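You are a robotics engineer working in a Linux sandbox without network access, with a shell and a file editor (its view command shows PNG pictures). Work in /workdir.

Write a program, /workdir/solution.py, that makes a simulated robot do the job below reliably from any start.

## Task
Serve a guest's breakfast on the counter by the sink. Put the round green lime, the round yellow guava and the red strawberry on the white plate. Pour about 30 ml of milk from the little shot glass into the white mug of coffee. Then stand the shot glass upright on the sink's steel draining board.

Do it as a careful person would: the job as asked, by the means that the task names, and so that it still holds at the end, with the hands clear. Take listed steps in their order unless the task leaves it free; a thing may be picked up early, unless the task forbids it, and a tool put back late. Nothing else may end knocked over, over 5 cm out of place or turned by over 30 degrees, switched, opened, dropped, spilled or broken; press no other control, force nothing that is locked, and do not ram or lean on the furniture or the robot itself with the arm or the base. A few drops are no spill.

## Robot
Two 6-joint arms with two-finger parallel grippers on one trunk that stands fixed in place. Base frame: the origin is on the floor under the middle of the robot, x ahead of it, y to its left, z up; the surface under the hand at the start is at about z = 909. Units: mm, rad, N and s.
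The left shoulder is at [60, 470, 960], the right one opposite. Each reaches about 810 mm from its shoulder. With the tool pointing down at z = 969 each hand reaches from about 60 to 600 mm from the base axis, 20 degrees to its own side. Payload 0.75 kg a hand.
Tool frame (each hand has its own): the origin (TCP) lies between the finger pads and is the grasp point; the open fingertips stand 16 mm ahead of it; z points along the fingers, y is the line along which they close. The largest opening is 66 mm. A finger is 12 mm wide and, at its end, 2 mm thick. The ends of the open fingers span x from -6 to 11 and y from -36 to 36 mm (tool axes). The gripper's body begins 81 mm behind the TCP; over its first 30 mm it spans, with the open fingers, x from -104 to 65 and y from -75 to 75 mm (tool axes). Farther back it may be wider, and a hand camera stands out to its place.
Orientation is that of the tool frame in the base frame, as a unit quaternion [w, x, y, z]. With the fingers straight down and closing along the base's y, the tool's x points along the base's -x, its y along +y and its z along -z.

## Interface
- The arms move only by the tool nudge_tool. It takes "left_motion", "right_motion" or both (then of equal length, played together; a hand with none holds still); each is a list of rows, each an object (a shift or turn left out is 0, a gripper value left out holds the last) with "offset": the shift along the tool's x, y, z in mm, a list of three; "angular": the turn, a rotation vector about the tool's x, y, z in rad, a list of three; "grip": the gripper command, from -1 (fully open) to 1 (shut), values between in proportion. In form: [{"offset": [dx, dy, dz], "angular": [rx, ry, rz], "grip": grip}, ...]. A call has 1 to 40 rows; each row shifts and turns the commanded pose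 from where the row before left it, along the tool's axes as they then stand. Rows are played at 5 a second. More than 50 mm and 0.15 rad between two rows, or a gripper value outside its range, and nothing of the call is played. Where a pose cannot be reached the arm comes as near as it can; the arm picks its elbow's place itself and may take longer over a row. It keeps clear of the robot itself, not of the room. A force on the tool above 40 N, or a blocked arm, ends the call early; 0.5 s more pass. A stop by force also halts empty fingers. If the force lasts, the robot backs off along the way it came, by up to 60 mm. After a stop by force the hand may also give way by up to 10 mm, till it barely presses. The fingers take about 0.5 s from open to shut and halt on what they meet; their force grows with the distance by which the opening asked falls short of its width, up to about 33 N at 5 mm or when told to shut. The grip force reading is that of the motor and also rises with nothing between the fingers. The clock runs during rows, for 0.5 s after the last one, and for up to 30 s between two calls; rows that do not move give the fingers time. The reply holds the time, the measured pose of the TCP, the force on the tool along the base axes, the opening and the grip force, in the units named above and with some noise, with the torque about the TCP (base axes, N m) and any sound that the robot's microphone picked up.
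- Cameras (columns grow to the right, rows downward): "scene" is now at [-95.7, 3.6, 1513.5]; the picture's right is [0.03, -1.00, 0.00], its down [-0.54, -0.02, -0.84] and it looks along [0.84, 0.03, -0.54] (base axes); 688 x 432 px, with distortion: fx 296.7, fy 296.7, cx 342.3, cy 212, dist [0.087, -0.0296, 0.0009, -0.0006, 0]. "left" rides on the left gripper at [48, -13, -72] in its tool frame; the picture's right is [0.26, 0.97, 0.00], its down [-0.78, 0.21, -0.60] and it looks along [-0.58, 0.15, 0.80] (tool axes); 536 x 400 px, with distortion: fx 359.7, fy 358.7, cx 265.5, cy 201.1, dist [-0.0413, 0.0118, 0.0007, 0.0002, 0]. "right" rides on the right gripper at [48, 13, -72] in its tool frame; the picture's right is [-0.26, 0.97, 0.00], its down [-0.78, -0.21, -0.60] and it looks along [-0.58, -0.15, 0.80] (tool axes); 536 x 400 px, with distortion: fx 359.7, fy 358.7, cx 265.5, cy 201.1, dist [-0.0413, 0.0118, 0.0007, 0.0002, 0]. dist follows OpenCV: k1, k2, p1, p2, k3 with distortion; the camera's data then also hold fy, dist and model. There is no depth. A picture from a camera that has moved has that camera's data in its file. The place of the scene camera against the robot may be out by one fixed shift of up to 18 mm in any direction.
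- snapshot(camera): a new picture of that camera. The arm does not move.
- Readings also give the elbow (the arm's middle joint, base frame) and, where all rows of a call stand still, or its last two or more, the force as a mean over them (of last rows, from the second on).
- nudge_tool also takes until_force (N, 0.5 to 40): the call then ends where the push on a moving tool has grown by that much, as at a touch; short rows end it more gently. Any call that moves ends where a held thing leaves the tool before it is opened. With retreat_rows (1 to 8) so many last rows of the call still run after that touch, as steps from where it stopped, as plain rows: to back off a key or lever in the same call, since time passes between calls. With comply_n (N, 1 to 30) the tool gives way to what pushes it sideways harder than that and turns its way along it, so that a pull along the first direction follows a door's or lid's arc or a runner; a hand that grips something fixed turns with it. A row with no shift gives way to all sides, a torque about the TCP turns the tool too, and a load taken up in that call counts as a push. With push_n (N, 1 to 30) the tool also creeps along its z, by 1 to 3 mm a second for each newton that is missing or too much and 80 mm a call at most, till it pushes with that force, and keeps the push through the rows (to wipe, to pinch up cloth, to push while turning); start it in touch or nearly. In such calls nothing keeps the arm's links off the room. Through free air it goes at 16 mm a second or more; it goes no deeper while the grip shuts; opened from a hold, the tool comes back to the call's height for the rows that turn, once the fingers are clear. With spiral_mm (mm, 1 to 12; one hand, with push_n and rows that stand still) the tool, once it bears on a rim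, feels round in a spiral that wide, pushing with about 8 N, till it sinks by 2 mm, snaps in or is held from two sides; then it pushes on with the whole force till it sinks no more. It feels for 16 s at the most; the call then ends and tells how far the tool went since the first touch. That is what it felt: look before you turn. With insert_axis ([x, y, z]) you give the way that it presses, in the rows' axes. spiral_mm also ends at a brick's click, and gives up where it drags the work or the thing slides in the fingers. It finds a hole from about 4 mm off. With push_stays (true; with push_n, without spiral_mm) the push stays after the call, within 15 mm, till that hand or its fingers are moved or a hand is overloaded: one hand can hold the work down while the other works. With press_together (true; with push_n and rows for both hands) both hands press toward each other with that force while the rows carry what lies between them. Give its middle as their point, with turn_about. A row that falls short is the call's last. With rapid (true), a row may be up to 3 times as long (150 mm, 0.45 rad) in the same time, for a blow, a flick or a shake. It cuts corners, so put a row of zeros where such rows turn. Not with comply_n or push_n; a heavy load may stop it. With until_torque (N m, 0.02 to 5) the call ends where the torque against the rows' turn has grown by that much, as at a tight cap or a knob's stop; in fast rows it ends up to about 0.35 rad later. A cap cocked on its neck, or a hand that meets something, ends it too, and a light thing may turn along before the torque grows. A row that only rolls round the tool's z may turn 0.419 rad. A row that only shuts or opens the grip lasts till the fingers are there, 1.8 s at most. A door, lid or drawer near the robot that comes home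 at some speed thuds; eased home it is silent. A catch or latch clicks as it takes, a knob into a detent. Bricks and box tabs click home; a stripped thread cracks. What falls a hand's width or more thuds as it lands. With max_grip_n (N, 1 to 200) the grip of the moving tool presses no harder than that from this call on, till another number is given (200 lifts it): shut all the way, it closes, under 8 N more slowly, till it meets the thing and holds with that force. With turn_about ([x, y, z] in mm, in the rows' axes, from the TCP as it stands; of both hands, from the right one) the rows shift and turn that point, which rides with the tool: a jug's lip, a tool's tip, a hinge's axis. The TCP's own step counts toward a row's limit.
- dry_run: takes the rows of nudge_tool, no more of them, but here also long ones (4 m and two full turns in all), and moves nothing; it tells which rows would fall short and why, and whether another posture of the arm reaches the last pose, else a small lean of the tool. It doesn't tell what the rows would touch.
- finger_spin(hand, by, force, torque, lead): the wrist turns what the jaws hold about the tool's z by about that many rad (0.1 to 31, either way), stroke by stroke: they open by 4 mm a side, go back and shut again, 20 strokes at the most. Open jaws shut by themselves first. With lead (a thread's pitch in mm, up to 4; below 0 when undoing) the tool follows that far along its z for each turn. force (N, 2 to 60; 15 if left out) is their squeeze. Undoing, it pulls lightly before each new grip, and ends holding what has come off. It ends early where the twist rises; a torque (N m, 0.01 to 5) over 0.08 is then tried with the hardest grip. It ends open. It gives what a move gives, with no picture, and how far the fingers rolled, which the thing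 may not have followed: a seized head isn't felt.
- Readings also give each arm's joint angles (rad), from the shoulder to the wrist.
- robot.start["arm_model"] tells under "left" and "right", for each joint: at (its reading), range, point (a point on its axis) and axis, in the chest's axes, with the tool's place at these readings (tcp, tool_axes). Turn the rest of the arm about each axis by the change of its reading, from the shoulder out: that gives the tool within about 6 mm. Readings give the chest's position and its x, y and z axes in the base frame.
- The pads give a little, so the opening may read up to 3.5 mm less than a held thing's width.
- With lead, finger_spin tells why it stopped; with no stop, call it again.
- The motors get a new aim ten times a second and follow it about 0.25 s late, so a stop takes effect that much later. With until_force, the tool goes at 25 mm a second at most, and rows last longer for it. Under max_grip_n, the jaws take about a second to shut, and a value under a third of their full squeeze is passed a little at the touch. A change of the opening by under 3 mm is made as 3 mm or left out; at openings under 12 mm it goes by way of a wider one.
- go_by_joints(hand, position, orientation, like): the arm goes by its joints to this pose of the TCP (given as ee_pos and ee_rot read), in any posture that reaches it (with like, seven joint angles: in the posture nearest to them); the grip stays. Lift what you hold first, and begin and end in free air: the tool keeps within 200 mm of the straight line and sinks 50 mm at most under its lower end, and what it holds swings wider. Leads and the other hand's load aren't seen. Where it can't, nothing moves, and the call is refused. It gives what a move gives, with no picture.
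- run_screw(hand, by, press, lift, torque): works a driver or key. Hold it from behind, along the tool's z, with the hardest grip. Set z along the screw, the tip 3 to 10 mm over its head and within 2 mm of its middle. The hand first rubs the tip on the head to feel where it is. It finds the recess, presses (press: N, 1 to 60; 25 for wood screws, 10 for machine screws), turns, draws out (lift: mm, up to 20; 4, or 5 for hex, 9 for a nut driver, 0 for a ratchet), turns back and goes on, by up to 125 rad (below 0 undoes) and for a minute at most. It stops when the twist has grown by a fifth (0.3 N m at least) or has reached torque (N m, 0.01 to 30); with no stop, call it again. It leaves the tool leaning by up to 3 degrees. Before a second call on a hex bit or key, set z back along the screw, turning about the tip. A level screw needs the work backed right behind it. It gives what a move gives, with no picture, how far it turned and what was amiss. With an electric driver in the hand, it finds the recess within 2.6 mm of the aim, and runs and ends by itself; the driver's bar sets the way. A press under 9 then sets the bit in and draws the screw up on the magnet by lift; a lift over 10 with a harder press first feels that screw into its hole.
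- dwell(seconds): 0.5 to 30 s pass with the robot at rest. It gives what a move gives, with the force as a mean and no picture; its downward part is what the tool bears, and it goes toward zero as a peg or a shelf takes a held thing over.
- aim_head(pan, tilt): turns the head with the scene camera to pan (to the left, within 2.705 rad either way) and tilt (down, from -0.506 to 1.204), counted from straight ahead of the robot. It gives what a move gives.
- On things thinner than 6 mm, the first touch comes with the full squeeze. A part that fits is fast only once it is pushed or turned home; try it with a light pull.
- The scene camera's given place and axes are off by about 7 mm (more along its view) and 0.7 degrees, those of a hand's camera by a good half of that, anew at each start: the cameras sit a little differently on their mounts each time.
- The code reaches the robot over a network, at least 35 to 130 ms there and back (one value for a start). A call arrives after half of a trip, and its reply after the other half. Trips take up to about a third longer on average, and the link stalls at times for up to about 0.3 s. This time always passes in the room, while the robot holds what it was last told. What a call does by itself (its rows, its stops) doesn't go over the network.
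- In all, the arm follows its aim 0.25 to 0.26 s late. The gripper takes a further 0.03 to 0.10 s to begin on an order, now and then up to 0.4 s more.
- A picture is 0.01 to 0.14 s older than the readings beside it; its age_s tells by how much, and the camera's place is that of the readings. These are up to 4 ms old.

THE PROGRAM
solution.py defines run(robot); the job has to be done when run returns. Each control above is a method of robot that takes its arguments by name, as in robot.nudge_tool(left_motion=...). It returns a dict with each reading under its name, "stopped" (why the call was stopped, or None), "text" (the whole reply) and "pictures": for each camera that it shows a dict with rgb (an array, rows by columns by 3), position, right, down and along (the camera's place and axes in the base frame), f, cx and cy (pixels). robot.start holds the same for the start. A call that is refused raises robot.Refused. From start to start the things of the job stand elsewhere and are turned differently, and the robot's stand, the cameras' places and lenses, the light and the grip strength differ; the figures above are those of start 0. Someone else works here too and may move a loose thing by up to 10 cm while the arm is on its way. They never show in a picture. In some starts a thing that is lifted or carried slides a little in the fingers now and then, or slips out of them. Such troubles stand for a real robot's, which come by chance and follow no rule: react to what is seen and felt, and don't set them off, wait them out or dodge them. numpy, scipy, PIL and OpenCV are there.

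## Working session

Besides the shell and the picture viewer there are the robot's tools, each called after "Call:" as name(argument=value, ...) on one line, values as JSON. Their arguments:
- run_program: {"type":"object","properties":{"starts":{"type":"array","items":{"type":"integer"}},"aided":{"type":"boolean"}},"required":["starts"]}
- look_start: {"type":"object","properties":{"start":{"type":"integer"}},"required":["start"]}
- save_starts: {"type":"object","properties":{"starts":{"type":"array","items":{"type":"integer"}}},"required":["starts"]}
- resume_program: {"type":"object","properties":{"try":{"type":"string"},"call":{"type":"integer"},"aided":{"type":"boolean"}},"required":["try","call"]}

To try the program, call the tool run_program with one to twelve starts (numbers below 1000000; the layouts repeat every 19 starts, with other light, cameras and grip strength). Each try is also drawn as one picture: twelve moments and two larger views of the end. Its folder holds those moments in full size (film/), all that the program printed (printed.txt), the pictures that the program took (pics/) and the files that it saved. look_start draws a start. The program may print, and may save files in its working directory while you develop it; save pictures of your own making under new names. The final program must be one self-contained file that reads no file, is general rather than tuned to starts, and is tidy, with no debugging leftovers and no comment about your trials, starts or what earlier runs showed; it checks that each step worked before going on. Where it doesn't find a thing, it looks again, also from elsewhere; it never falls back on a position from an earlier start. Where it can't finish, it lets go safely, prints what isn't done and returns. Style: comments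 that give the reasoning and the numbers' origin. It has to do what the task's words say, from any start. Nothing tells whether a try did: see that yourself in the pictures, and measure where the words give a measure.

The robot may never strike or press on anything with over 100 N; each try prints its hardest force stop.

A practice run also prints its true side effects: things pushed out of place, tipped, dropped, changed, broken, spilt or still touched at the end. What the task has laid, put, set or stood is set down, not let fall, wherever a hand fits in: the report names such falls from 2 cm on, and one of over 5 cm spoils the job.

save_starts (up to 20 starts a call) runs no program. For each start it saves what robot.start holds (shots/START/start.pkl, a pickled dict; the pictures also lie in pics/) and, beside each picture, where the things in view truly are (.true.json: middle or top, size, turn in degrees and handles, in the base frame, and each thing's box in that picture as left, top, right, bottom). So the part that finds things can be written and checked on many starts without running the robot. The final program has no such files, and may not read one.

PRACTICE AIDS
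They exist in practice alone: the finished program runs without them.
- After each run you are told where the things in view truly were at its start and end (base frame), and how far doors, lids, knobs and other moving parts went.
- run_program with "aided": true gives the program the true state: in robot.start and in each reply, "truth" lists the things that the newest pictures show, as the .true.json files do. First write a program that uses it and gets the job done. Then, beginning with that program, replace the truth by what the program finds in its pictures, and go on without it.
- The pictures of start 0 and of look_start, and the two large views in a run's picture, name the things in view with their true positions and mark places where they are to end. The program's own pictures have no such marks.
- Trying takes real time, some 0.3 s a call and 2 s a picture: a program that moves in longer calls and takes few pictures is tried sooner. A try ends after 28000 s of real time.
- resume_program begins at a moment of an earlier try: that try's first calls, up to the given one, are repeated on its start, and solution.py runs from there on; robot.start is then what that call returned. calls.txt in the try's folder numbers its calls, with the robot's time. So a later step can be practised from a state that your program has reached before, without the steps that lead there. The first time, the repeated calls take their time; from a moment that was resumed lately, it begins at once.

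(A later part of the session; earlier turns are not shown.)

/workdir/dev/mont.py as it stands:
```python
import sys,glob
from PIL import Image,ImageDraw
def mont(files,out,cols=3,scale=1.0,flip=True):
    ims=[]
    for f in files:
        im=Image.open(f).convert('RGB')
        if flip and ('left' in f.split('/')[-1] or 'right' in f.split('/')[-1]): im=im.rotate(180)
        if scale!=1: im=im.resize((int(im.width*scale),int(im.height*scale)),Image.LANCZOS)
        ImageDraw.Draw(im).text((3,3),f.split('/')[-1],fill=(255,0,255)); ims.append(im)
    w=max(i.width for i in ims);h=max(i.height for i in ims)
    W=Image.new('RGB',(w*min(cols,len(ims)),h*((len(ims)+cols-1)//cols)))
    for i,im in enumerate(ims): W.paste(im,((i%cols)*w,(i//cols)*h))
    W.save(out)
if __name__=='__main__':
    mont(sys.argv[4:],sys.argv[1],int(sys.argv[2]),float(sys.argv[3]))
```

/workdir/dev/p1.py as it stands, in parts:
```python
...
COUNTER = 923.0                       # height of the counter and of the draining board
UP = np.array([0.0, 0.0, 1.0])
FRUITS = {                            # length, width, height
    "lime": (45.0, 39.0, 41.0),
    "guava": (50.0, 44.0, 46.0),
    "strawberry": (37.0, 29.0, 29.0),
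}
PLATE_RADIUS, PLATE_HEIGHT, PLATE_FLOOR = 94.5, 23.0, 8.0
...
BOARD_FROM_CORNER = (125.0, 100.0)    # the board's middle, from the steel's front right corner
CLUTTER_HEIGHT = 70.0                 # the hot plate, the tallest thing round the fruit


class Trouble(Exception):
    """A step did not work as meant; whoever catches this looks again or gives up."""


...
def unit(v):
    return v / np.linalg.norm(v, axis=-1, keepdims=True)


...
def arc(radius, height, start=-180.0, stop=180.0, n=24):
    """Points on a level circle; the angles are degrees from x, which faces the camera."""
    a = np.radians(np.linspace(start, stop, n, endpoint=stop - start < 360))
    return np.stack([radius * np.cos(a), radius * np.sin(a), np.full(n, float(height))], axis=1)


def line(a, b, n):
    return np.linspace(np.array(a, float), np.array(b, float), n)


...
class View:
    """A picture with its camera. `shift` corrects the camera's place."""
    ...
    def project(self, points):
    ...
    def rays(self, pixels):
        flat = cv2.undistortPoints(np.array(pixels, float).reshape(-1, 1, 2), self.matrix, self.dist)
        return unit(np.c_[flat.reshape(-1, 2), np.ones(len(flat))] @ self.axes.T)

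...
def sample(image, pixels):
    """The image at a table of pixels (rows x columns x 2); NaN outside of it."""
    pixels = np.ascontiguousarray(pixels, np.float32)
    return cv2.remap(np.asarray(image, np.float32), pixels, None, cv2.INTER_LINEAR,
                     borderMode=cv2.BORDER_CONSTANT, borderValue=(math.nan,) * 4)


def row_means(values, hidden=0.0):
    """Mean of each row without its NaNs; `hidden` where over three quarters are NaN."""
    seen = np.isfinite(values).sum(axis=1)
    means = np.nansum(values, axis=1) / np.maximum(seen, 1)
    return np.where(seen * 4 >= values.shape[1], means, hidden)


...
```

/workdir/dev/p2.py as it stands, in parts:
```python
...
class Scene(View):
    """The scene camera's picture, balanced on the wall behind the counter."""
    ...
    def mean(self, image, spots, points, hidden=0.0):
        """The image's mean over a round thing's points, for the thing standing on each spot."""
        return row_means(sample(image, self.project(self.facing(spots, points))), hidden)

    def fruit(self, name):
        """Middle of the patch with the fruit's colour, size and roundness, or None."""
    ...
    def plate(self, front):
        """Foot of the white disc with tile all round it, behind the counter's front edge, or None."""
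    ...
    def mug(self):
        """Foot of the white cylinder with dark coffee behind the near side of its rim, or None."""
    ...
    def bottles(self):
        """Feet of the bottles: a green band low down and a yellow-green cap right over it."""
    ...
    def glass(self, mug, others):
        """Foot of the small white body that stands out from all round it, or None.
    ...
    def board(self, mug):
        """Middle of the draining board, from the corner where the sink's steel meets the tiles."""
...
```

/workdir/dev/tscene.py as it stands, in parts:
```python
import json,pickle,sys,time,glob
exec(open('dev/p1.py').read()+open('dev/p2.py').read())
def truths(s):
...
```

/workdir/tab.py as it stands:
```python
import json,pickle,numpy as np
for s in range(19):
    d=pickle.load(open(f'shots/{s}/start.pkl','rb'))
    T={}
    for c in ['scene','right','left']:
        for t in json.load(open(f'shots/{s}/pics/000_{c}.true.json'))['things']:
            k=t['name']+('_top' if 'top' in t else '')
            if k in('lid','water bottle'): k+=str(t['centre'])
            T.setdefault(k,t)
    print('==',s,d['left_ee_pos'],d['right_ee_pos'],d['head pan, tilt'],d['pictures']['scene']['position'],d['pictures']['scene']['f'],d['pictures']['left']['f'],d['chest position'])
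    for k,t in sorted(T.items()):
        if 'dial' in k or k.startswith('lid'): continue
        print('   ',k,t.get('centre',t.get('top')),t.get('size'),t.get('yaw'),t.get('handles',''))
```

```bash
cd /workdir; ls runs/005_start0/pics runs/003_start0/pics | grep png | tr '\n' ' '; python3 tab.py | head -60
```

```text
000_left.png 000_right.png 000_scene.png 005_right.png 010_left.png 012_left.png 018_left.png 019_right.png 021_left.png 022_right.png 024_left.png 027_left.png 028_right.png 029_scene.png 031_right.png 033_left.png 034_scene.png 036_right.png 038_left.png 039_scene.png 041_right.png 043_left.png 044_scene.png 046_right.png 048_left.png 049_scene.png 051_right.png 053_left.png 054_scene.png 058_left.png 059_right.png 060_scene.png 031_right.png 033_right.png 034_left.png 036_right.png 039_right.png 040_left.png 042_right.png 044_right.png 046_right.png 049_right.png 052_right.png 053_left.png 054_scene.png == 0 [300.8, 469.6, 1157.8] [270.7, -228.8, 1218.7] [0.031, 0.569] [ -95.7    3.6 1513.5] 296.7 359.7 [0.0, -0.1, 960.0]
    coffee mug [468.0, 18.0, 967.0] [118.0, 80.0, 88.0] -170.0 [[416.0, 8.0, 969.0]]
    draining board_top [460.0, 285.0, 923.0] [140.0, 200.0] -90.0 
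    guava [405.0, -453.0, 946.0] [50.0, 44.0, 46.0] -74.0 
    lime [399.0, -297.0, 944.0] [45.0, 39.0, 41.0] 75.0 
    shot glass [426.0, 158.0, 963.0] [40.0, 40.0, 80.0] 91.0 
    side plate [390.0, -150.0, 935.0] [194.0, 184.0, 23.0] -90.0 
    side plate_top [390.0, -150.0, 931.0] [105.0, 105.0] -90.0 
    strawberry [334.0, -424.0, 937.0] [37.0, 29.0, 29.0] -126.0 
    tap spout [737.0, 546.0, 1097.0] None None [[761.0, 552.0, 1095.0]]
    water bottle[555.0, 197.0, 1043.0] [555.0, 197.0, 1043.0] [66.0, 66.0, 240.0] -115.0 
== 1 [300.4, 469.7, 1158.5] [279.4, -218.5, 1218.9] [-0.124, 0.712] [-103.5  -12.9 1498. ] 322.4 359.7 [-0.2, 0.1, 959.9]
    coffee mug [386.0, 38.0, 967.0] [118.0, 80.0, 88.0] 29.0 [[432.0, 64.0, 969.0]]
    draining board_top [410.0, 285.0, 923.0] [140.0, 200.0] -90.0 
    guava [395.0, -362.0, 946.0] [50.0, 44.0, 46.0] -22.0 
    hot plate [590.0, -300.0, 957.0] [470.0, 270.0, 68.0] -90.0 
    lime [307.0, -292.0, 944.0] [45.0, 39.0, 41.0] 113.0 
    shot glass [405.0, 150.0, 963.0] [40.0, 40.0, 80.0] -86.0 
    side plate [340.0, -150.0, 935.0] [194.0, 184.0, 23.0] -90.0 
    side plate_top [340.0, -150.0, 931.0] [105.0, 105.0] -90.0 
    strawberry [291.0, -517.0, 937.0] [37.0, 29.0, 29.0] -151.0 
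    tap spout [687.0, 546.0, 1097.0] None None [[711.0, 552.0, 1095.0]]
    water bottle[505.0, 197.0, 1043.0] [505.0, 197.0, 1043.0] [66.0, 66.0, 240.0] -115.0 
    water bottle[512.0, 122.0, 1043.0] [512.0, 122.0, 1043.0] [66.0, 66.0, 240.0] -85.0 
== 2 [300.4, 470.4, 1158.5] [267.1, -233.0, 1218.7] [-0.119, 0.661] [-100.8  -12.6 1503.3] 293.6 359.7 [-0.1, -0.1, 960.0]
    coffee mug [443.0, 50.0, 967.0] [118.0, 80.0, 88.0] 104.0 [[430.0, 102.0, 969.0]]
    draining board_top [460.0, 285.0, 923.0] [140.0, 200.0] -90.0 
    guava [452.0, -381.0, 946.0] [50.0, 44.0, 46.0] 106.0 
    lime [336.0, -358.0, 944.0] [45.0, 39.0, 41.0] -40.0 
    shot glass [320.0, 84.0, 963.0] [40.0, 40.0, 80.0] 0.0 
    side plate [390.0, -150.0, 935.0] [194.0, 184.0, 23.0] -90.0 
    side plate_top [390.0, -150.0, 931.0] [105.0, 105.0] -90.0 
    strawberry [358.0, -430.0, 937.0] [37.0, 29.0, 29.0] 17.0 
    tap spout [737.0, 546.0, 1097.0] None None [[761.0, 552.0, 1095.0]]
    water bottle[555.0, 197.0, 1043.0] [555.0, 197.0, 1043.0] [66.0, 66.0, 240.0] -115.0 
== 3 [300.7, 470.3, 1157.8] [294.4, -198.3, 1217.9] [-0.079, 0.672] [-100.9   -8.3 1502.3] 312.1 359.7 [0.0, -0.1, 960.1]
    coffee mug [410.0, 101.0, 967.0] [118.0, 80.0, 88.0] 104.0 [[398.0, 153.0, 969.0]]
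    draining board_top [410.0, 335.0, 923.0] [140.0, 200.0] -90.0 
    guava [387.0, -401.0, 946.0] [50.0, 44.0, 46.0] 71.0 
    hot plate [590.0, -250.0, 957.0] [470.0, 270.0, 68.0] -90.0 
    lime [268.0, -285.0, 944.0] [45.0, 39.0, 41.0] -88.0 
    shot glass [285.0, 178.0, 963.0] [40.0, 40.0, 80.0] -169.0 
    side plate [323.0, -124.0, 935.0] [194.0, 184.0, 23.0] 177.0 
    side plate_top [323.0, -124.0, 931.0] [105.0, 105.0] 177.0 
    strawberry [386.0, -267.0, 937.0] [37.0, 29.0, 29.0] 33.0 
    tap spout [687.0, 596.0, 1097.0] None None [[711.0, 602.0, 1095.0]]
    water bottle[505.0, 247.0, 1043.0] [505.0, 247.0, 1043.0] [66.0, 66.0, 240.0] -115.0 
    water bottle[512.0, 172.0, 1043.0] [512.0, 172.0, 1043.0] [66.0, 66.0, 240.0] -85.0 
== 4 [300.1, 470.0, 1158.3] [270.8, -228.5, 1219.0] [-0.056, 0.745] [-104.8   -5.8 1494.6] 285.7 359.7 [0.0, 0.0, 960.0]
    coffee mug [432.0, -26.0, 967.0] [118.0, 80.0, 88.0] -81.0 [[440.0, -78.0, 969.0]]
    draining board_top [510.0, 235.0, 923.0] [140.0, 200.0] -90.0 
    guava [451.0, -359.0, 946.0] [50.0, 44.0, 46.0] 97.0 
    lime [375.0, -372.0, 944.0] [45.0, 39.0, 41.0] 173.0 
    shot glass [389.0, 77.0, 963.0] [40.0, 40.0, 80.0] -12.0 
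    side plate [440.0, -200.0, 935.0] [194.0, 184.0, 23.0] -90.0 
    side plate_top [440.0, -200.0, 931.0] [105.0, 105.0] -90.0 
    strawberry [362.0, -557.0, 937.0] [37.0, 29.0, 29.0] -91.0 
== 5 [300.3, 470.1, 1158.1] [283.9, -347.7, 1219.4] [-0.089, 0.871] [-113.4   -8.4 1482.3] 343.4 359.7 [-0.0, -0.1, 960.0]
    coffee mug [379.0, -18.0, 967.0] [118.0, 80.0, 88.0] -22.0 [[428.0, -39.0, 969.0]]
    draining board_top [410.0, 235.0, 923.0] [140.0, 200.0] -90.0 
```

```bash
cd /workdir; P=runs/005_start0/pics; Q=runs/003_start0/pics; python3 dev/mont.py pics/a.png 3 1.0 $Q/010_left.png $Q/012_left.png $Q/018_left.png $Q/024_left.png $P/053_left.png $P/052_right.png $Q/029_scene.png $P/054_scene.png $P/040_left.png
```

```text
(no output)
```

View /workdir/pics/a.png

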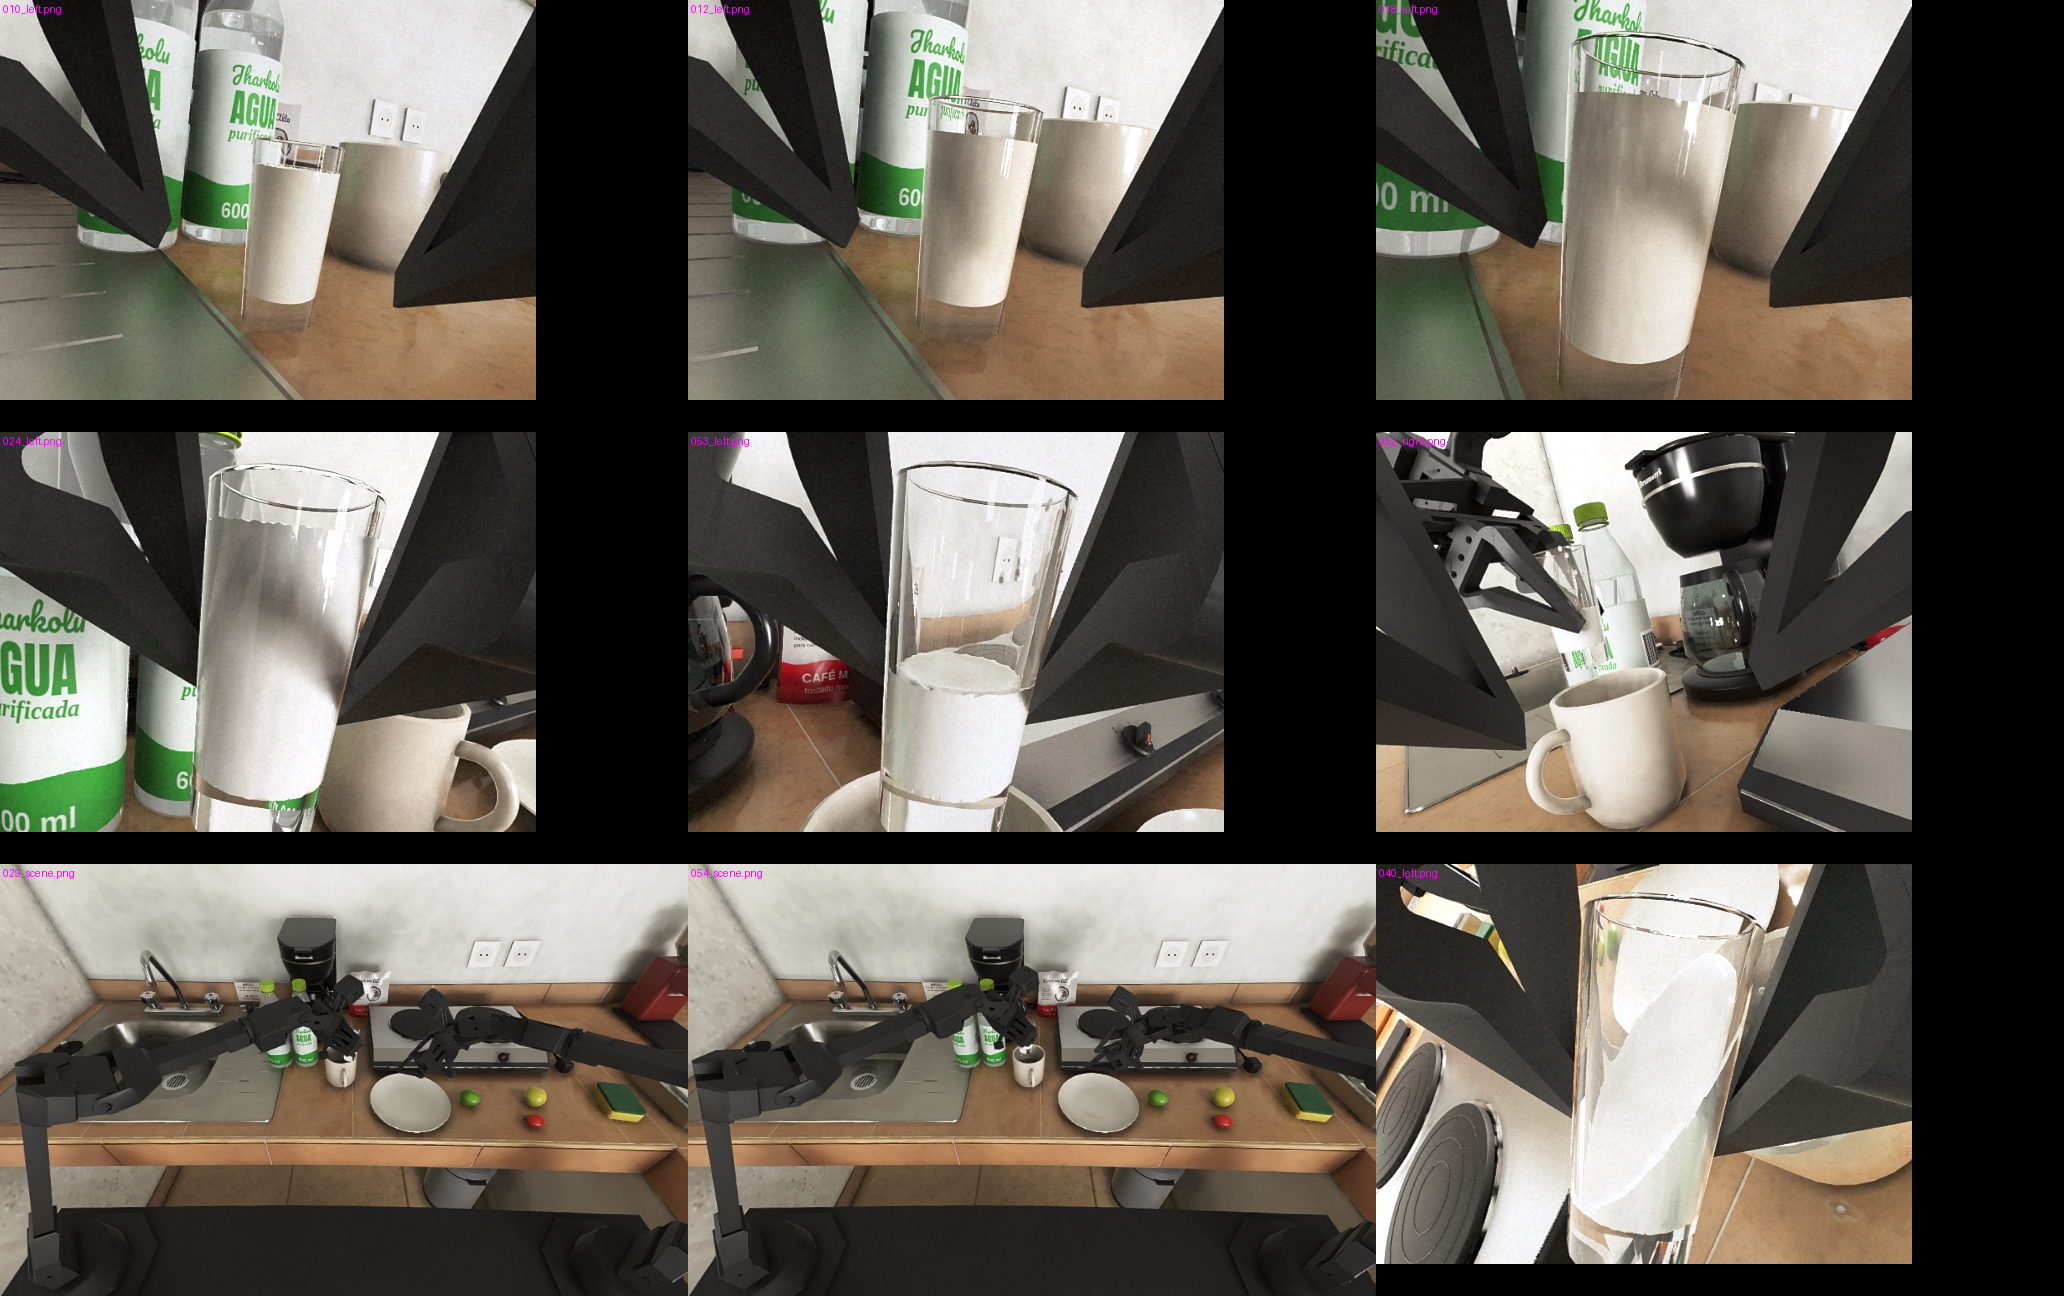

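```bash
cd /workdir; cat > dev/t3.py <<'E'
import sys
sys.argv=['x'];exec(open('dev/tscene.py').read().split("if __name__")[0])
def plate_rim(S,spot):
    radii=np.arange(75,120,0.5); ring=arc(1,0,n=72)
    pts=spot+PLATE_HEIGHT*UP+ring[:,None]*radii[:,None]
    prof=sample(S.light-2*S.red-S.yellow,S.project(pts))
    prof=cv2.GaussianBlur(prof,(0,0),sigmaX=2,sigmaY=0.7)
    r=radii[np.argmin(np.gradient(prof,axis=1),axis=1)]
    A=np.c_[np.ones(72),ring[:,:2]]; w=np.ones(72)
    for _ in range(6):
        c=np.linalg.lstsq(A*w[:,None],r*w,rcond=None)[0]; w=1/np.sqrt(1+((r-A@c)/4)**2)
    return c
ALL=[]
for s in range(19):
    d=pickle.load(open(f'shots/{s}/start.pkl','rb'));S=Scene(d['pictures']['scene']);T=truths(s)
    m=S.mug(); pl=S.plate(S.board(m)[0]-125); c=plate_rim(S,pl); c2=plate_rim(S,pl+[c[1],c[2],0])
    k=float(sys.argv[1]) if len(sys.argv)>1 else 94.5
    h=S.eye[2]-COUNTER-PLATE_HEIGHT
    dz=h*(k/c2[0]-1); ray=unit(pl-S.eye)
    S.eye=S.eye+dz*(np.array([-0.8,0,1.]))
    F={n:S.fruit(n) for n in FRUITS}; F['coffee mug']=m=S.mug(); F['side plate']=pl=S.plate(S.board(m)[0]-125); B=S.bottles()
    c=plate_rim(S,pl); F['side plate']=pl+[c[1],c[2],0]
    F['shot glass']=S.glass(m,[(m,40),(pl,94)]+[(b,33) for b in B]); F['draining board']=S.board(m)
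    E={k:(None if v is None else (v-T[k])[:2].round().astype(int).tolist()) for k,v in F.items()}
    bt=[T['draining board']+o for o in((95,-88,0),(102,-163,0))]
    print(s,'r%.1f dz%.0f'%(c2[0],dz),*[f'{k[:5]}{v}' for k,v in E.items()],'bot',[min(((b-t)[:2].round().astype(int).tolist() for t in bt),key=np.linalg.norm) for b in B])
E
python3 dev/t3.py
```

```text
0 r99.4 dz-28 lime[5, -3] guava[2, 7] straw[9, 4] coffe[3, -14] side [8, -5] shot [12, -19] drain[14, -17] bot [[0, -19], [11, -19]]
1 r99.8 dz-30 lime[17, 18] guava[12, 23] straw[19, 28] coffe[11, 8] side [14, 15] shot [20, 7] drain[11, 2] bot [[-4, -2]]
2 r99.3 dz-27 lime[-12, 7] guava[-16, 7] straw[-12, 9] coffe[-21, -1] side [-16, 3] shot [-6, -2] drain[-14, -11] bot [[-30, -8]]
3 r100.8 dz-35 lime[15, 25] guava[10, 29] straw[9, 24] coffe[9, 12] side [13, 19] shot [25, 13] drain[20, 7] bot [[6, 2]]
4 r99.5 dz-28 lime[4, 4] guava[-1, 5] straw[2, 12] coffe[0, -9] side [-1, 1] shot [14, -8] drain[3, -9] bot [[-10, -8]]
5 r98.5 dz-22 lime[11, 16] guava[9, 17] straw[10, 24] coffe[15, 2] side [13, 12] shot [27, 4] drain[21, 0] bot [[8, 0], [18, 0]]
6 r98.1 dz-20 lime[-6, 22] guava[-12, 26] straw[-11, 27] coffe[-9, 9] side [-8, 17] shot [6, 4] drain[-2, 0] bot [[-20, 2], [-18, -2]]
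7 r104.1 dz-49 lime[28, 5] guava[26, 8] straw[28, 11] coffe[20, -13] side [24, 0] shot [32, -11] drain[22, -16] bot []
8 r101.0 dz-35 lime[12, 16] guava[3, 21] straw[15, 24] coffe[3, 3] side [6, 11] shot [11, 2] drain[1, -6] bot []
9 r102.2 dz-41 lime[15, 11] guava[12, 17] straw[16, 18] coffe[13, -3] side [15, 6] shot [28, -4] drain[20, -5] bot [[-5, -12]]
10 r100.6 dz-34 lime[9, 5] guava[7, 6] straw[10, 10] coffe[4, -9] side [6, 1] shot [2, -14] drain[2, -12] bot [[-20, -15]]
11 r96.1 dz-9 lime[11, 33] guava[6, 38] straw[6, 40] coffe[0, 21] side [6, 30] shot [11, 17] drain[6, -22] bot [[-4, 19], [-18, 12]]
12 r100.9 dz-35 lime[15, 8] guava[12, 11] straw[19, 16] coffe[3, 0] side [10, 6] shot [18, -5] drain[7, -11] bot [[-16, -8]]
13 r101.6 dz-40 lime[9, 26] guava[0, 25] straw[4, 31] coffe[4, 7] side [6, 18] shot [13, 6] drain[17, 4] bot [[-2, -2]]
14 r98.3 dz-22 lime[1, 7] guava[-3, 3] straw[-1, 9] coffe[-3, -9] side [-2, 0] shot [-14, -13] drain[-3, -14] bot []
15 r99.3 dz-26 lime[8, 9] guava[3, 15] straw[6, 13] coffe[3, -10] side [7, 1] shot [18, -2] drain[9, -6] bot []
16 r99.9 dz-30 lime[11, 6] guava[9, 9] straw[17, 12] coffe[-2, -5] side [3, 3] shot [-6, -14] drain[-7, -16] bot [[-34, -15]]
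17 r101.8 dz-41 lime[5, 13] guava[-6, 12] straw[3, 18] coffe[-15, -7] side [-7, 3] shot [4, -3] drain[-14, -9] bot [[-14, -6]]
18 r101.4 dz-36 lime[15, 20] guava[9, 23] straw[13, 23] coffe[6, 5] side [13, 14] shot [24, 4] drain[17, 0] bot [[-4, -4]]
```

```bash
cd /workdir; sed -i 's/else 94.5/else 98.4/; s/\[-0.8,0,1.\]/[-0.3,0,1.]/' dev/t3.py; python3 dev/t3.py
```

```text
0 r99.4 dz-6 lime[4, -16] guava[1, -12] straw[5, -13] coffe[7, -14] side [6, -12] shot [10, -13] drain[10, -11] bot [[20, -12], [16, -13]]
1 r99.8 dz-8 lime[12, 7] guava[11, 10] straw[13, 9] coffe[9, 9] side [11, 10] shot [8, 8] drain[5, 9] bot [[16, 10], [6, 6]]
2 r99.3 dz-5 lime[-16, -7] guava[-15, -8] straw[-15, -7] coffe[-19, 0] side [-17, -2] shot [-10, 1] drain[-19, -3] bot [[-12, -2], [-26, -6]]
3 r100.8 dz-13 lime[6, 15] guava[5, 14] straw[4, 15] coffe[7, 16] side [6, 15] shot [17, 20] drain[8, 20] bot [[18, 16], [16, 16]]
4 r99.5 dz-6 lime[3, -10] guava[0, -9] straw[-1, -10] coffe[2, -10] side [0, -7] shot [12, -4] drain[1, -4] bot [[5, -5], [4, -5]]
5 r98.5 dz-1 lime[14, -1] guava[11, 2] straw[9, 5] coffe[18, 2] side [14, 4] shot [29, 7] drain[20, 6] bot [[24, 6], [25, 6]]
6 r98.1 dz2 lime[-4, 7] guava[-7, 11] straw[-6, 9] coffe[1, 7] side [-3, 9] shot [4, 5] drain[0, 5] bot [[6, 8], [-8, 4]]
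7 r104.1 dz-29 lime[18, -5] guava[15, -6] straw[17, -6] coffe[10, -9] side [14, -4] shot [12, -9] drain[9, -7] bot [[6, -9], [2, -10]]
8 r101.0 dz-14 lime[11, 5] guava[7, 8] straw[14, 5] coffe[8, 5] side [7, 7] shot [5, 7] drain[-1, 4] bot [[16, 8], [6, 9]]
9 r102.2 dz-20 lime[8, 1] guava[7, 1] straw[5, 2] coffe[8, 0] side [7, 2] shot [10, -1] drain[9, 3] bot [[19, 0], [4, -2]]
10 r100.6 dz-12 lime[6, -4] guava[7, -4] straw[8, -4] coffe[3, -4] side [4, -2] shot [0, -5] drain[-3, -3] bot [[5, -3], [-9, -4]]
11 r96.1 dz13 lime[19, 19] guava[15, 21] straw[18, 23] coffe[13, 22] side [16, 22] shot [15, 21] drain[13, -17] bot [[28, 24], [22, 25]]
12 r100.9 dz-14 lime[9, -5] guava[11, -5] straw[12, -6] coffe[3, -1] side [6, -1] shot [12, -3] drain[-1, -5] bot [[7, -2], [-8, -6]]
13 r101.6 dz-18 lime[5, 17] guava[0, 16] straw[0, 18] coffe[6, 12] side [5, 15] shot [15, 14] drain[14, 13] bot [[16, 9], [8, 10]]
14 r98.3 dz1 lime[11, -7] guava[4, -6] straw[7, -8] coffe[4, -5] side [5, -3] shot [16, 2] drain[1, -5] bot [[-4, -4], [12, -3]]
15 r99.3 dz-5 lime[8, -3] guava[6, -2] straw[5, -3] coffe[8, -3] side [7, 0] shot [18, 4] drain[7, 2] bot [[19, -2], [2, -4]]
16 r99.9 dz-8 lime[15, -5] guava[16, -4] straw[19, -5] coffe[4, -3] side [7, -2] shot [0, -7] drain[-6, -8] bot [[2, -4]]
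17 r101.8 dz-19 lime[1, -1] guava[-7, 1] straw[1, 1] coffe[-15, 0] side [-9, 1] shot [-2, 2] drain[-22, 3] bot [[-8, 2]]
18 r101.4 dz-16 lime[8, 5] guava[5, 5] straw[4, 6] coffe[4, 5] side [7, 7] shot [17, 6] drain[8, 6] bot [[16, 7], [1, 2]]
```

```bash
cd /workdir; cat > dev/t4.py <<'E'
import sys
sys.argv=['x'];exec(open('dev/tscene.py').read().split("if __name__")[0])
out=[]
for side in('left','right'):
    ims=[]
    for s in range(19):
        d=pickle.load(open(f'shots/{s}/start.pkl','rb')); ims.append(np.array(d['pictures'][side]['rgb']))
        V=View(d['pictures'][side]); q=d[side+'_ee_rot']; R=Rotation.from_quat([*q[1:],q[0]]).as_matrix(); p=np.array(d[side+'_ee_pos'])
        if s<4: print(side,((V.eye-p)@R).round(1),V.matrix[[0,1,0,1],[0,1,2,2]],d[side+'_opening'])
    for k in (0,3):
        d=pickle.load(open(f'shots/{k}/start.pkl','rb'));V=View(d['pictures'][side]); q=d[side+'_ee_rot']; R=Rotation.from_quat([*q[1:],q[0]]).as_matrix(); p=np.array(d[side+'_ee_pos'])
        im=(255*(ims[k]/255.)**0.5).astype(np.uint8); im=cv2.resize(im,None,fx=1.8,fy=1.8)
        for y in(-33,33,-36,36):
            for x in(-6,0,6):
                for z in (16,0):
                    u=V.project(p+R@[x,y,z])*1.8; cv2.circle(im,(int(u[0]),int(u[1])),2,(255,0,0) if z else (0,255,0),-1)
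        out.append(im[...,::-1])
cv2.imwrite('pics/a.png',np.vstack([np.hstack(out[:2]),np.hstack(out[2:])]))
E
python3 dev/t4.py
```

```text
left [ 48.5 -10.8 -72.3] [359.7 358.7 265.5 201.1] 66.1
left [ 49.8 -11.8 -72.1] [359.7 358.7 265.5 201.1] 65.9
left [ 47.2 -13.1 -71.8] [359.7 358.7 265.5 201.1] 65.9
left [ 47.6 -13.7 -72.3] [359.7 358.7 265.5 201.1] 66.1
right [ 49.4  12.6 -72.3] [359.7 358.7 265.5 201.1] 66.1
right [ 48.4  11.8 -72.4] [359.7 358.7 265.5 201.1] 65.9
right [ 48.4  13.3 -72.4] [359.7 358.7 265.5 201.1] 65.9
right [ 47.7  13.5 -72.3] [359.7 358.7 265.5 201.1] 66.1
```

View /workdir/pics/a.png

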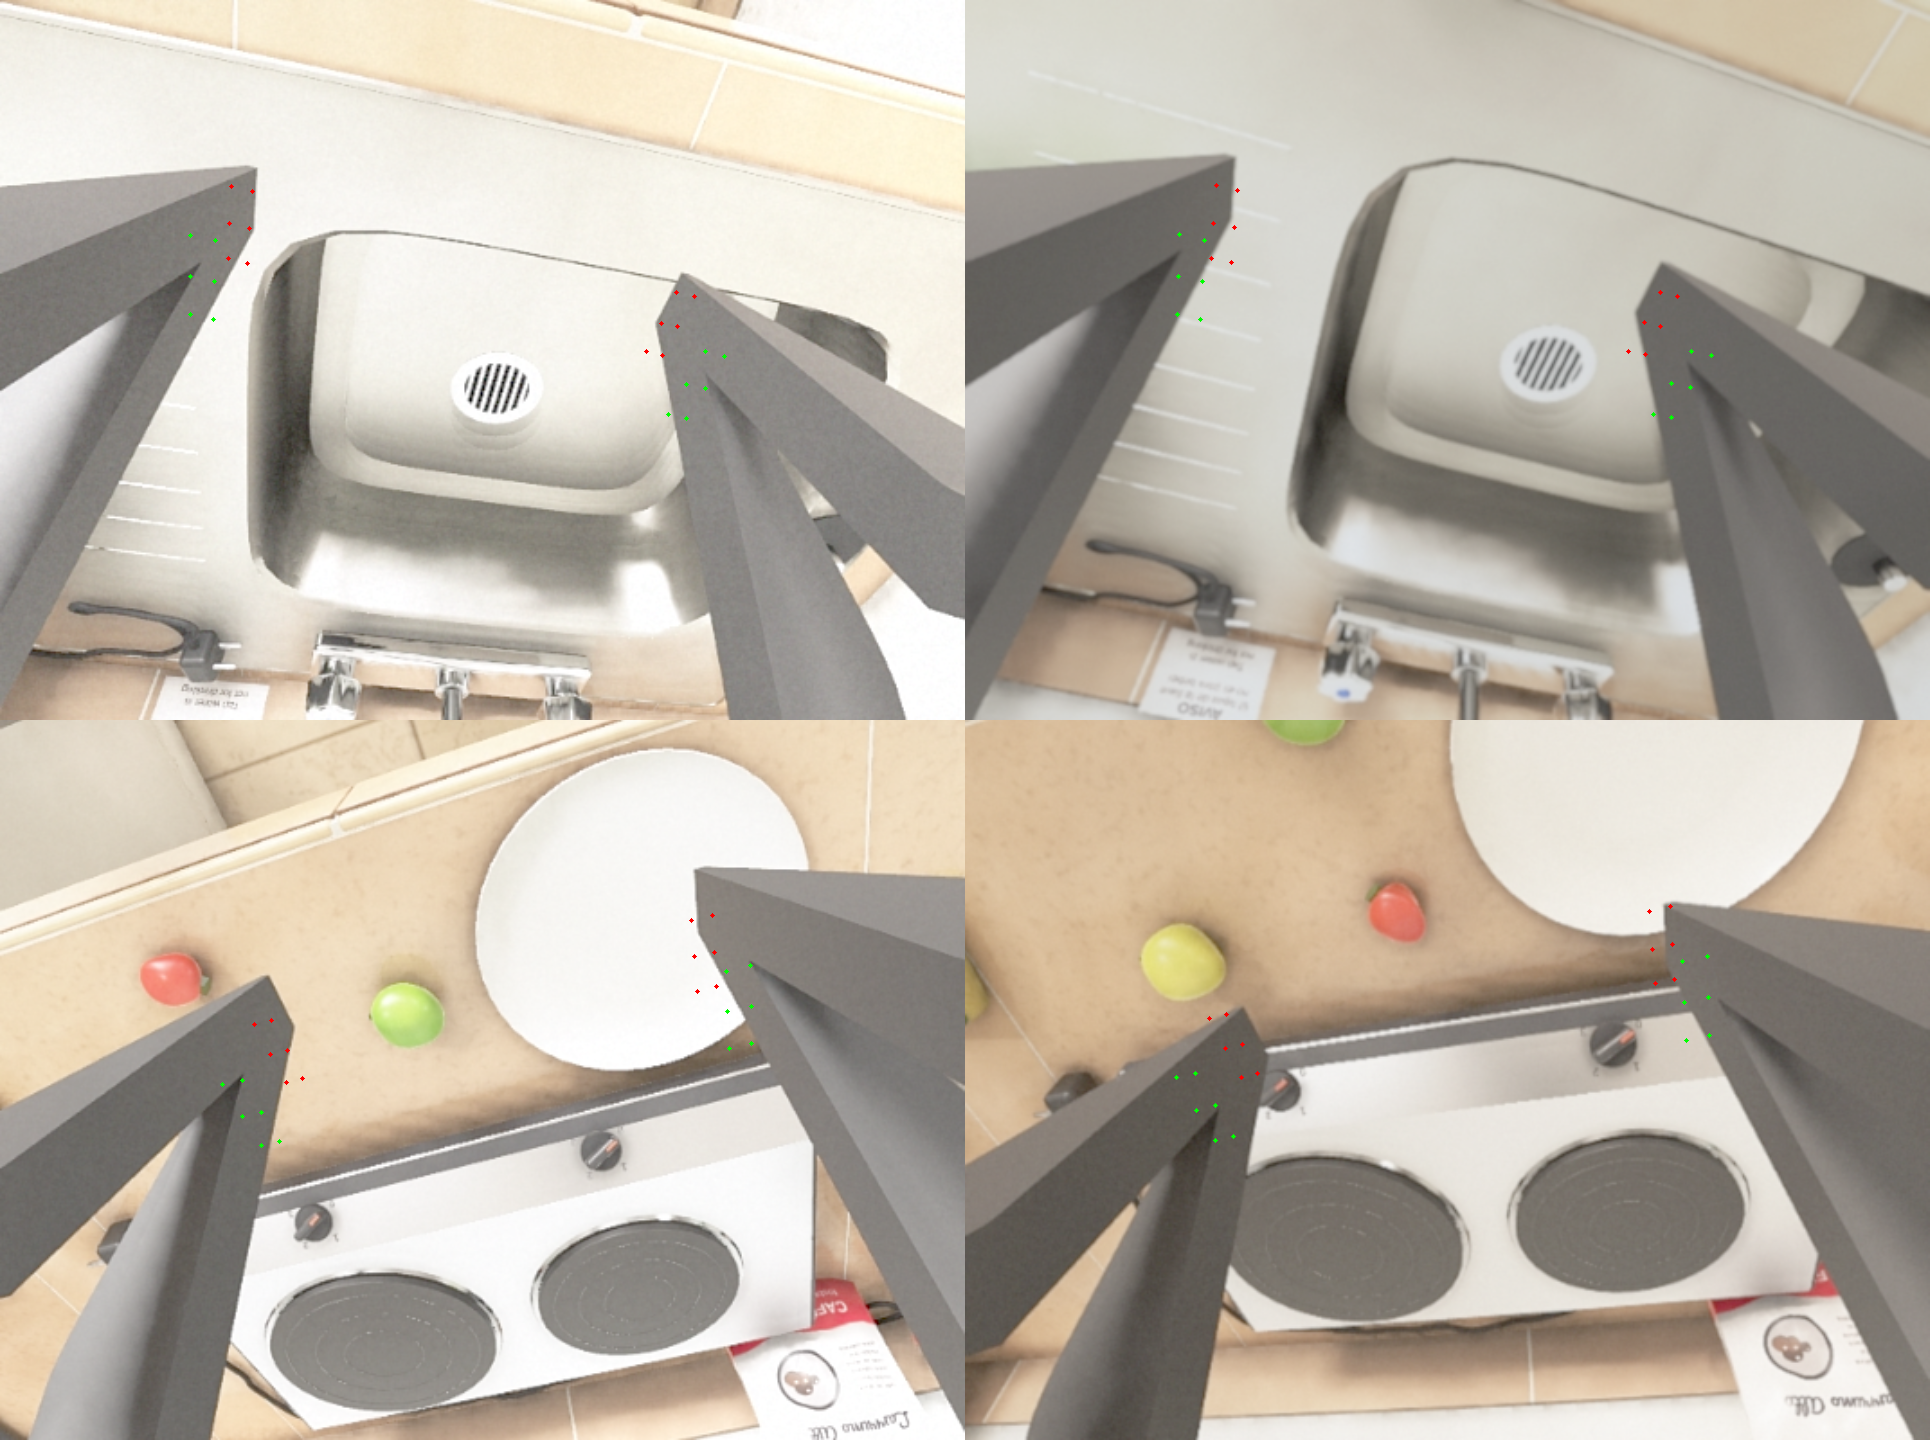

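```bash
cd /workdir; cat > dev/p3.py <<'E'

# ---------------------------------------------------------------------------------------------
# Measuring things in a hand camera's picture

def best_fit(score, spread):
    """The parameters round zero that score best, and their score.

    Random trials; the best twentieth breed the next round with less scatter, while the edges that
    `score(trials, reach)` compares narrow from 5 px to 1.5 px.
    """
    rng = np.random.default_rng(0)
    spread = np.array(spread, float)
    trials = rng.normal(size=(4000, len(spread))) * spread
    for i, reach in enumerate((5.0, 4.0, 3.0, 2.5, 2.0, 1.5, 1.5, 1.5)):
        scores = score(trials, reach)
        ranks = np.argsort(0.004 * ((trials / spread) ** 2).sum(axis=1) - scores)[:60]
        best, value = trials[ranks[0]], float(scores[ranks[0]])
        parents = trials[ranks]
        scatter = 0.25 * 0.65 ** i * np.cov(parents.T) + np.diag((0.15 * 0.6 ** i * spread) ** 2)
        children = np.repeat(parents, 19, axis=0) + rng.multivariate_normal(0 * spread, scatter, 60 * 19)
        trials = np.vstack([parents, children])
    return best, value


def path(corners, n):
    """A polyline with n pieces between each two corners."""
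    return np.vstack([corners[:1]] + [line(a, b, n + 1)[1:] for a, b in zip(corners, corners[1:])])


class CloseUp(View):
    """A hand camera's picture, with the pose (tcp, hand) that the hand had."""

    def __init__(self, picture, tcp, hand, shift):
        super().__init__(picture, hand @ shift)
        self.tcp, self.hand = tcp, hand
        self.blurred = {}

    def steps(self, curves, reach):
        """Change of (light, red, yellow) across each piece of each curve, from its left to its right."""
        if reach not in self.blurred:
            colour = np.dstack([self.light, self.red, self.yellow])
            self.blurred[reach] = cv2.GaussianBlur(colour, (0, 0), 0.5 * reach)
        pixels = self.project(curves)
        middles = (pixels[:, 1:] + pixels[:, :-1]) / 2
        across = reach * unit(np.diff(pixels, axis=1) + 1e-9)[..., ::-1] * (-1, 1)
        return sample(self.blurred[reach], middles + across) - sample(self.blurred[reach], middles - across)

    def camera_shift(self, opening):
        """Where the camera really sits (tool axes), from the outlines of the open fingertips."""
        def score(shifts, reach):
            total = 0.0
            for side in (1, -1):
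                tip = (path(FINGERTIP, 6) + (0, opening / 2, 0)) * (1, side, 1)
                steps = self.steps(self.tcp + (tip - shifts[:, None]) @ self.hand.T, reach)
                total += row_means(np.tanh(side * steps[..., 0])) / 2
            return total
        return best_fit(score, (4.0, 4.0, 4.0))
E
cat > dev/t5.py <<'E'
import sys
sys.argv=['x'];exec(open('dev/tscene.py').read().split("if __name__")[0]);exec(open('dev/p3.py').read())
VS=[]
for side in('left','right'):
    for s in range(19):
        d=pickle.load(open(f'shots/{s}/start.pkl','rb'))
        q=d[side+'_ee_rot']; R=Rotation.from_quat([*q[1:],q[0]]).as_matrix(); p=np.array(d[side+'_ee_pos'])
        VS.append(CloseUp(d['pictures'][side],p,R,np.zeros(3)))
V=VS[0]
def back(px,z=None,y=None):
    r=V.rays([np.array(px)/1.8])[0]@V.hand; e=(V.eye-V.tcp)@V.hand
    return e+r*((z-e[2])/r[2] if z is not None else (y-e[1])/r[1])
print(back((256,168),16),back((254,229),16),back((684,274),16),back((657,321),16))
print(back((100,180),0),back((190,345),0),back((790,345),0),back((680,460),0))
P=np.array([18,16,9,0.5,-1,-5.])
def model(P): return np.array([(P[0],P[1],0),(P[2],P[3],16),(P[4],0,16),(P[5],0,0)])
for it in range(4):
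    FINGERTIP=model(P)
    res=[v.camera_shift(66) for v in VS]; sh=np.array([r[0] for r in res])
    print('P',P.round(1),'mean',sh[:19].mean(0).round(1),sh[19:].mean(0).round(1),'sd',sh.std(0).round(1),'score',np.round([r[1] for r in res],2))
    m=sh.mean(0); sh=sh-m*[1,0,0]
    def score(tr,reach):
        tot=0
        for v,s in zip(VS[::2],sh[::2]):
            for side in(1,-1):
                tips=np.array([path(model(P+t),6) for t in tr]) if v is VS[0] and side==1 else tips
                tot=tot+row_means(np.tanh(side*v.steps(v.tcp+((tips+(0,33,0))*(1,side,1)-s)@v.hand.T,reach)[...,0]))/38
        return tot
    b,val=best_fit(score,[3,3,1,1,1,2]); P=P+b
print(P.round(1)); print(sh.round(1))
E
time python3 dev/t5.py
```

```text
[  9.58477294 -32.70546404  16.        ] [  0.03342565 -32.41823284  16.        ] [ 9.35388243 32.61767517 16.        ] [ 0.19365049 32.15784847 16.        ]
[ 10.65510498 -46.47911589   0.        ] [-11.12376275 -36.13684612   0.        ] [10.06168251 43.88106468  0.        ] [-14.38776571  38.85885332   0.        ]
P [18.  16.   9.   0.5 -1.  -5. ] mean [ 1.6  0.2 -2.2] [-0.5  0.6  0.2] sd [3.5 3.  3.9] score [0.44 0.4  0.4  0.44 0.44 0.37 0.37 0.42 0.4  0.38 0.44 0.37 0.32 0.41
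 0.42 0.39 0.4  0.42 0.35 0.46 0.42 0.4  0.26 0.45 0.35 0.43 0.38 0.41
 0.43 0.43 0.41 0.47 0.4  0.37 0.44 0.41 0.33 0.38]
P [10.3 11.8  8.1  0.2 -1.6 -4.8] mean [ 0.8  0.5 -1.6] [-1.   0.5  0.3] sd [3.4 2.7 3.5] score [0.62 0.37 0.56 0.62 0.66 0.37 0.54 0.6  0.57 0.56 0.63 0.53 0.38 0.59
 0.63 0.55 0.61 0.61 0.38 0.67 0.56 0.61 0.42 0.64 0.55 0.63 0.51 0.61
 0.65 0.56 0.61 0.67 0.56 0.53 0.62 0.6  0.39 0.56]
P [10.6 11.1  8.3  0.1 -1.7 -4.5] mean [ 0.9  0.5 -1.6] [-0.9  0.5  0.4] sd [3.4 2.7 3.5] score [0.62 0.37 0.56 0.63 0.66 0.38 0.55 0.61 0.57 0.56 0.64 0.54 0.37 0.6
 0.63 0.57 0.62 0.61 0.38 0.68 0.56 0.62 0.43 0.64 0.55 0.63 0.52 0.62
 0.66 0.56 0.61 0.68 0.56 0.54 0.63 0.6  0.39 0.54]
P [11.1  9.6  8.4  0.1 -1.6 -4.6] mean [ 0.9  0.5 -1.5] [-0.9  0.5  0.5] sd [3.4 2.7 3.5] score [0.65 0.39 0.56 0.64 0.66 0.38 0.56 0.63 0.56 0.55 0.65 0.54 0.38 0.6
 0.63 0.61 0.62 0.62 0.38 0.69 0.57 0.63 0.43 0.64 0.55 0.63 0.52 0.62
 0.66 0.56 0.61 0.69 0.57 0.55 0.63 0.61 0.4  0.54]
[11.2  9.3  8.4  0.  -1.6 -4.6]
[[-0.6  0.2 -2.1]
 [ 1.1 -3.3 -5.5]
 [-2.5  0.  -0.2]
 [-1.9  1.3 -2.3]
 [ 1.  -1.8 -5.6]
 [ 5.7 -1.  -7. ]
 [ 2.4  0.3  1.6]
 [ 5.3  1.8 -0.1]
 [-5.5 -0.5  1.9]
 [ 4.5 -2.2 -7.5]
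 [ 1.1  2.  -0.1]
 [ 2.3  8.8 -2.4]
 [ 0.9  0.2 -0.8]
 [ 3.6  2.2  0.9]
 [-0.4  0.2  4.7]
 [ 4.6 -4.8 -4.7]
 [ 2.5  1.7 -4.2]
 [-5.9  4.  -0.1]
 [-0.8  0.4  5.3]
 [-4.2 -1.5 -3.3]
 [-5.3 -2.6  2. ]
 [ 3.5 -1.  -1.5]
 [ 2.1 -2.4 -1.7]
 [-1.7  0.5 -2.9]
 [ 4.3  0.7 -5.4]
 [-2.3 -3.2  4. ]
 [-6.8  0.4  6.2]
 [ 1.5  0.6 -0.1]
 [ 4.9  0.1 -1.7]
 [-3.1  1.7  0.9]
 [ 1.2  2.2 -0.6]
 [-0.5 -0.7  1.8]
 [-3.2  7.   5.1]
 [-1.4 -2.4 -1.3]
 [-1.4  4.3  2.5]
 [-5.8 -2.   4.8]
 [-1.5  3.2  2.4]
 [ 2.4  4.4 -2. ]]
real	0m16.281s
user	0m15.331s
sys	0m1.107s
```

```bash
cd /workdir; cat >> dev/p1.py <<'E'
E
python3 - <<'E'
s=open('dev/p1.py').read()
s=s.replace('''class Trouble(Exception):''','''# The outline of a fingertip as the hand camera sees it: (x, y beyond the pad's face, z), tool axes.
FINGERTIP = np.array([(11.2, 9.3, 0.0), (8.4, 0.0, 16.0), (-1.6, 0.0, 16.0), (-4.6, 0.0, 0.0)])


class Trouble(Exception):''').replace('round the fruit\n\n\n#','round the fruit\n\n#')
open('dev/p1.py','w').write(s)
E
cat > dev/t6.py <<'E'
import sys
sys.argv=['x'];exec(open('dev/tscene.py').read().split("if __name__")[0]);exec(open('dev/p3.py').read())
def views(run,side):
    L=pickle.load(open(f'runs/{run}/log.pkl','rb')); last=None; out=[]
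    for name,tag,kw,o,cmd in L:
        if side+'_ee_pos' in o: last=o
        if name=='snapshot' and kw['camera']==side and last:
            q=last[side+'_ee_rot']; out.append((o['pictures'][side],np.array(last[side+'_ee_pos']),Rotation.from_quat([*q[1:],q[0]]).as_matrix(),last[side+'_opening']))
    return out
W=views('003_start0','left')
for w in W[:3]: print(CloseUp(*w[:3],np.zeros(3)).camera_shift(66))
ims=[cv2.resize(np.array(w[0]['rgb'])[::-1,::-1,::-1][:,130:430],None,fx=2.2,fy=2.2,interpolation=cv2.INTER_CUBIC) for w in (W[1],W[2],views('005_start0','left')[-1])]
cv2.imwrite('pics/a.png',np.hstack(ims))
E
python3 dev/t6.py
```

```text
(array([-1.97839704,  1.07466386, -1.54552222]), 0.7293586466047499)
(array([-1.70712544,  0.95934762, -1.57621379]), 0.5957905981275771)
(array([-1.68804365,  1.00405639, -1.38843421]), 0.6970206896464031)
```

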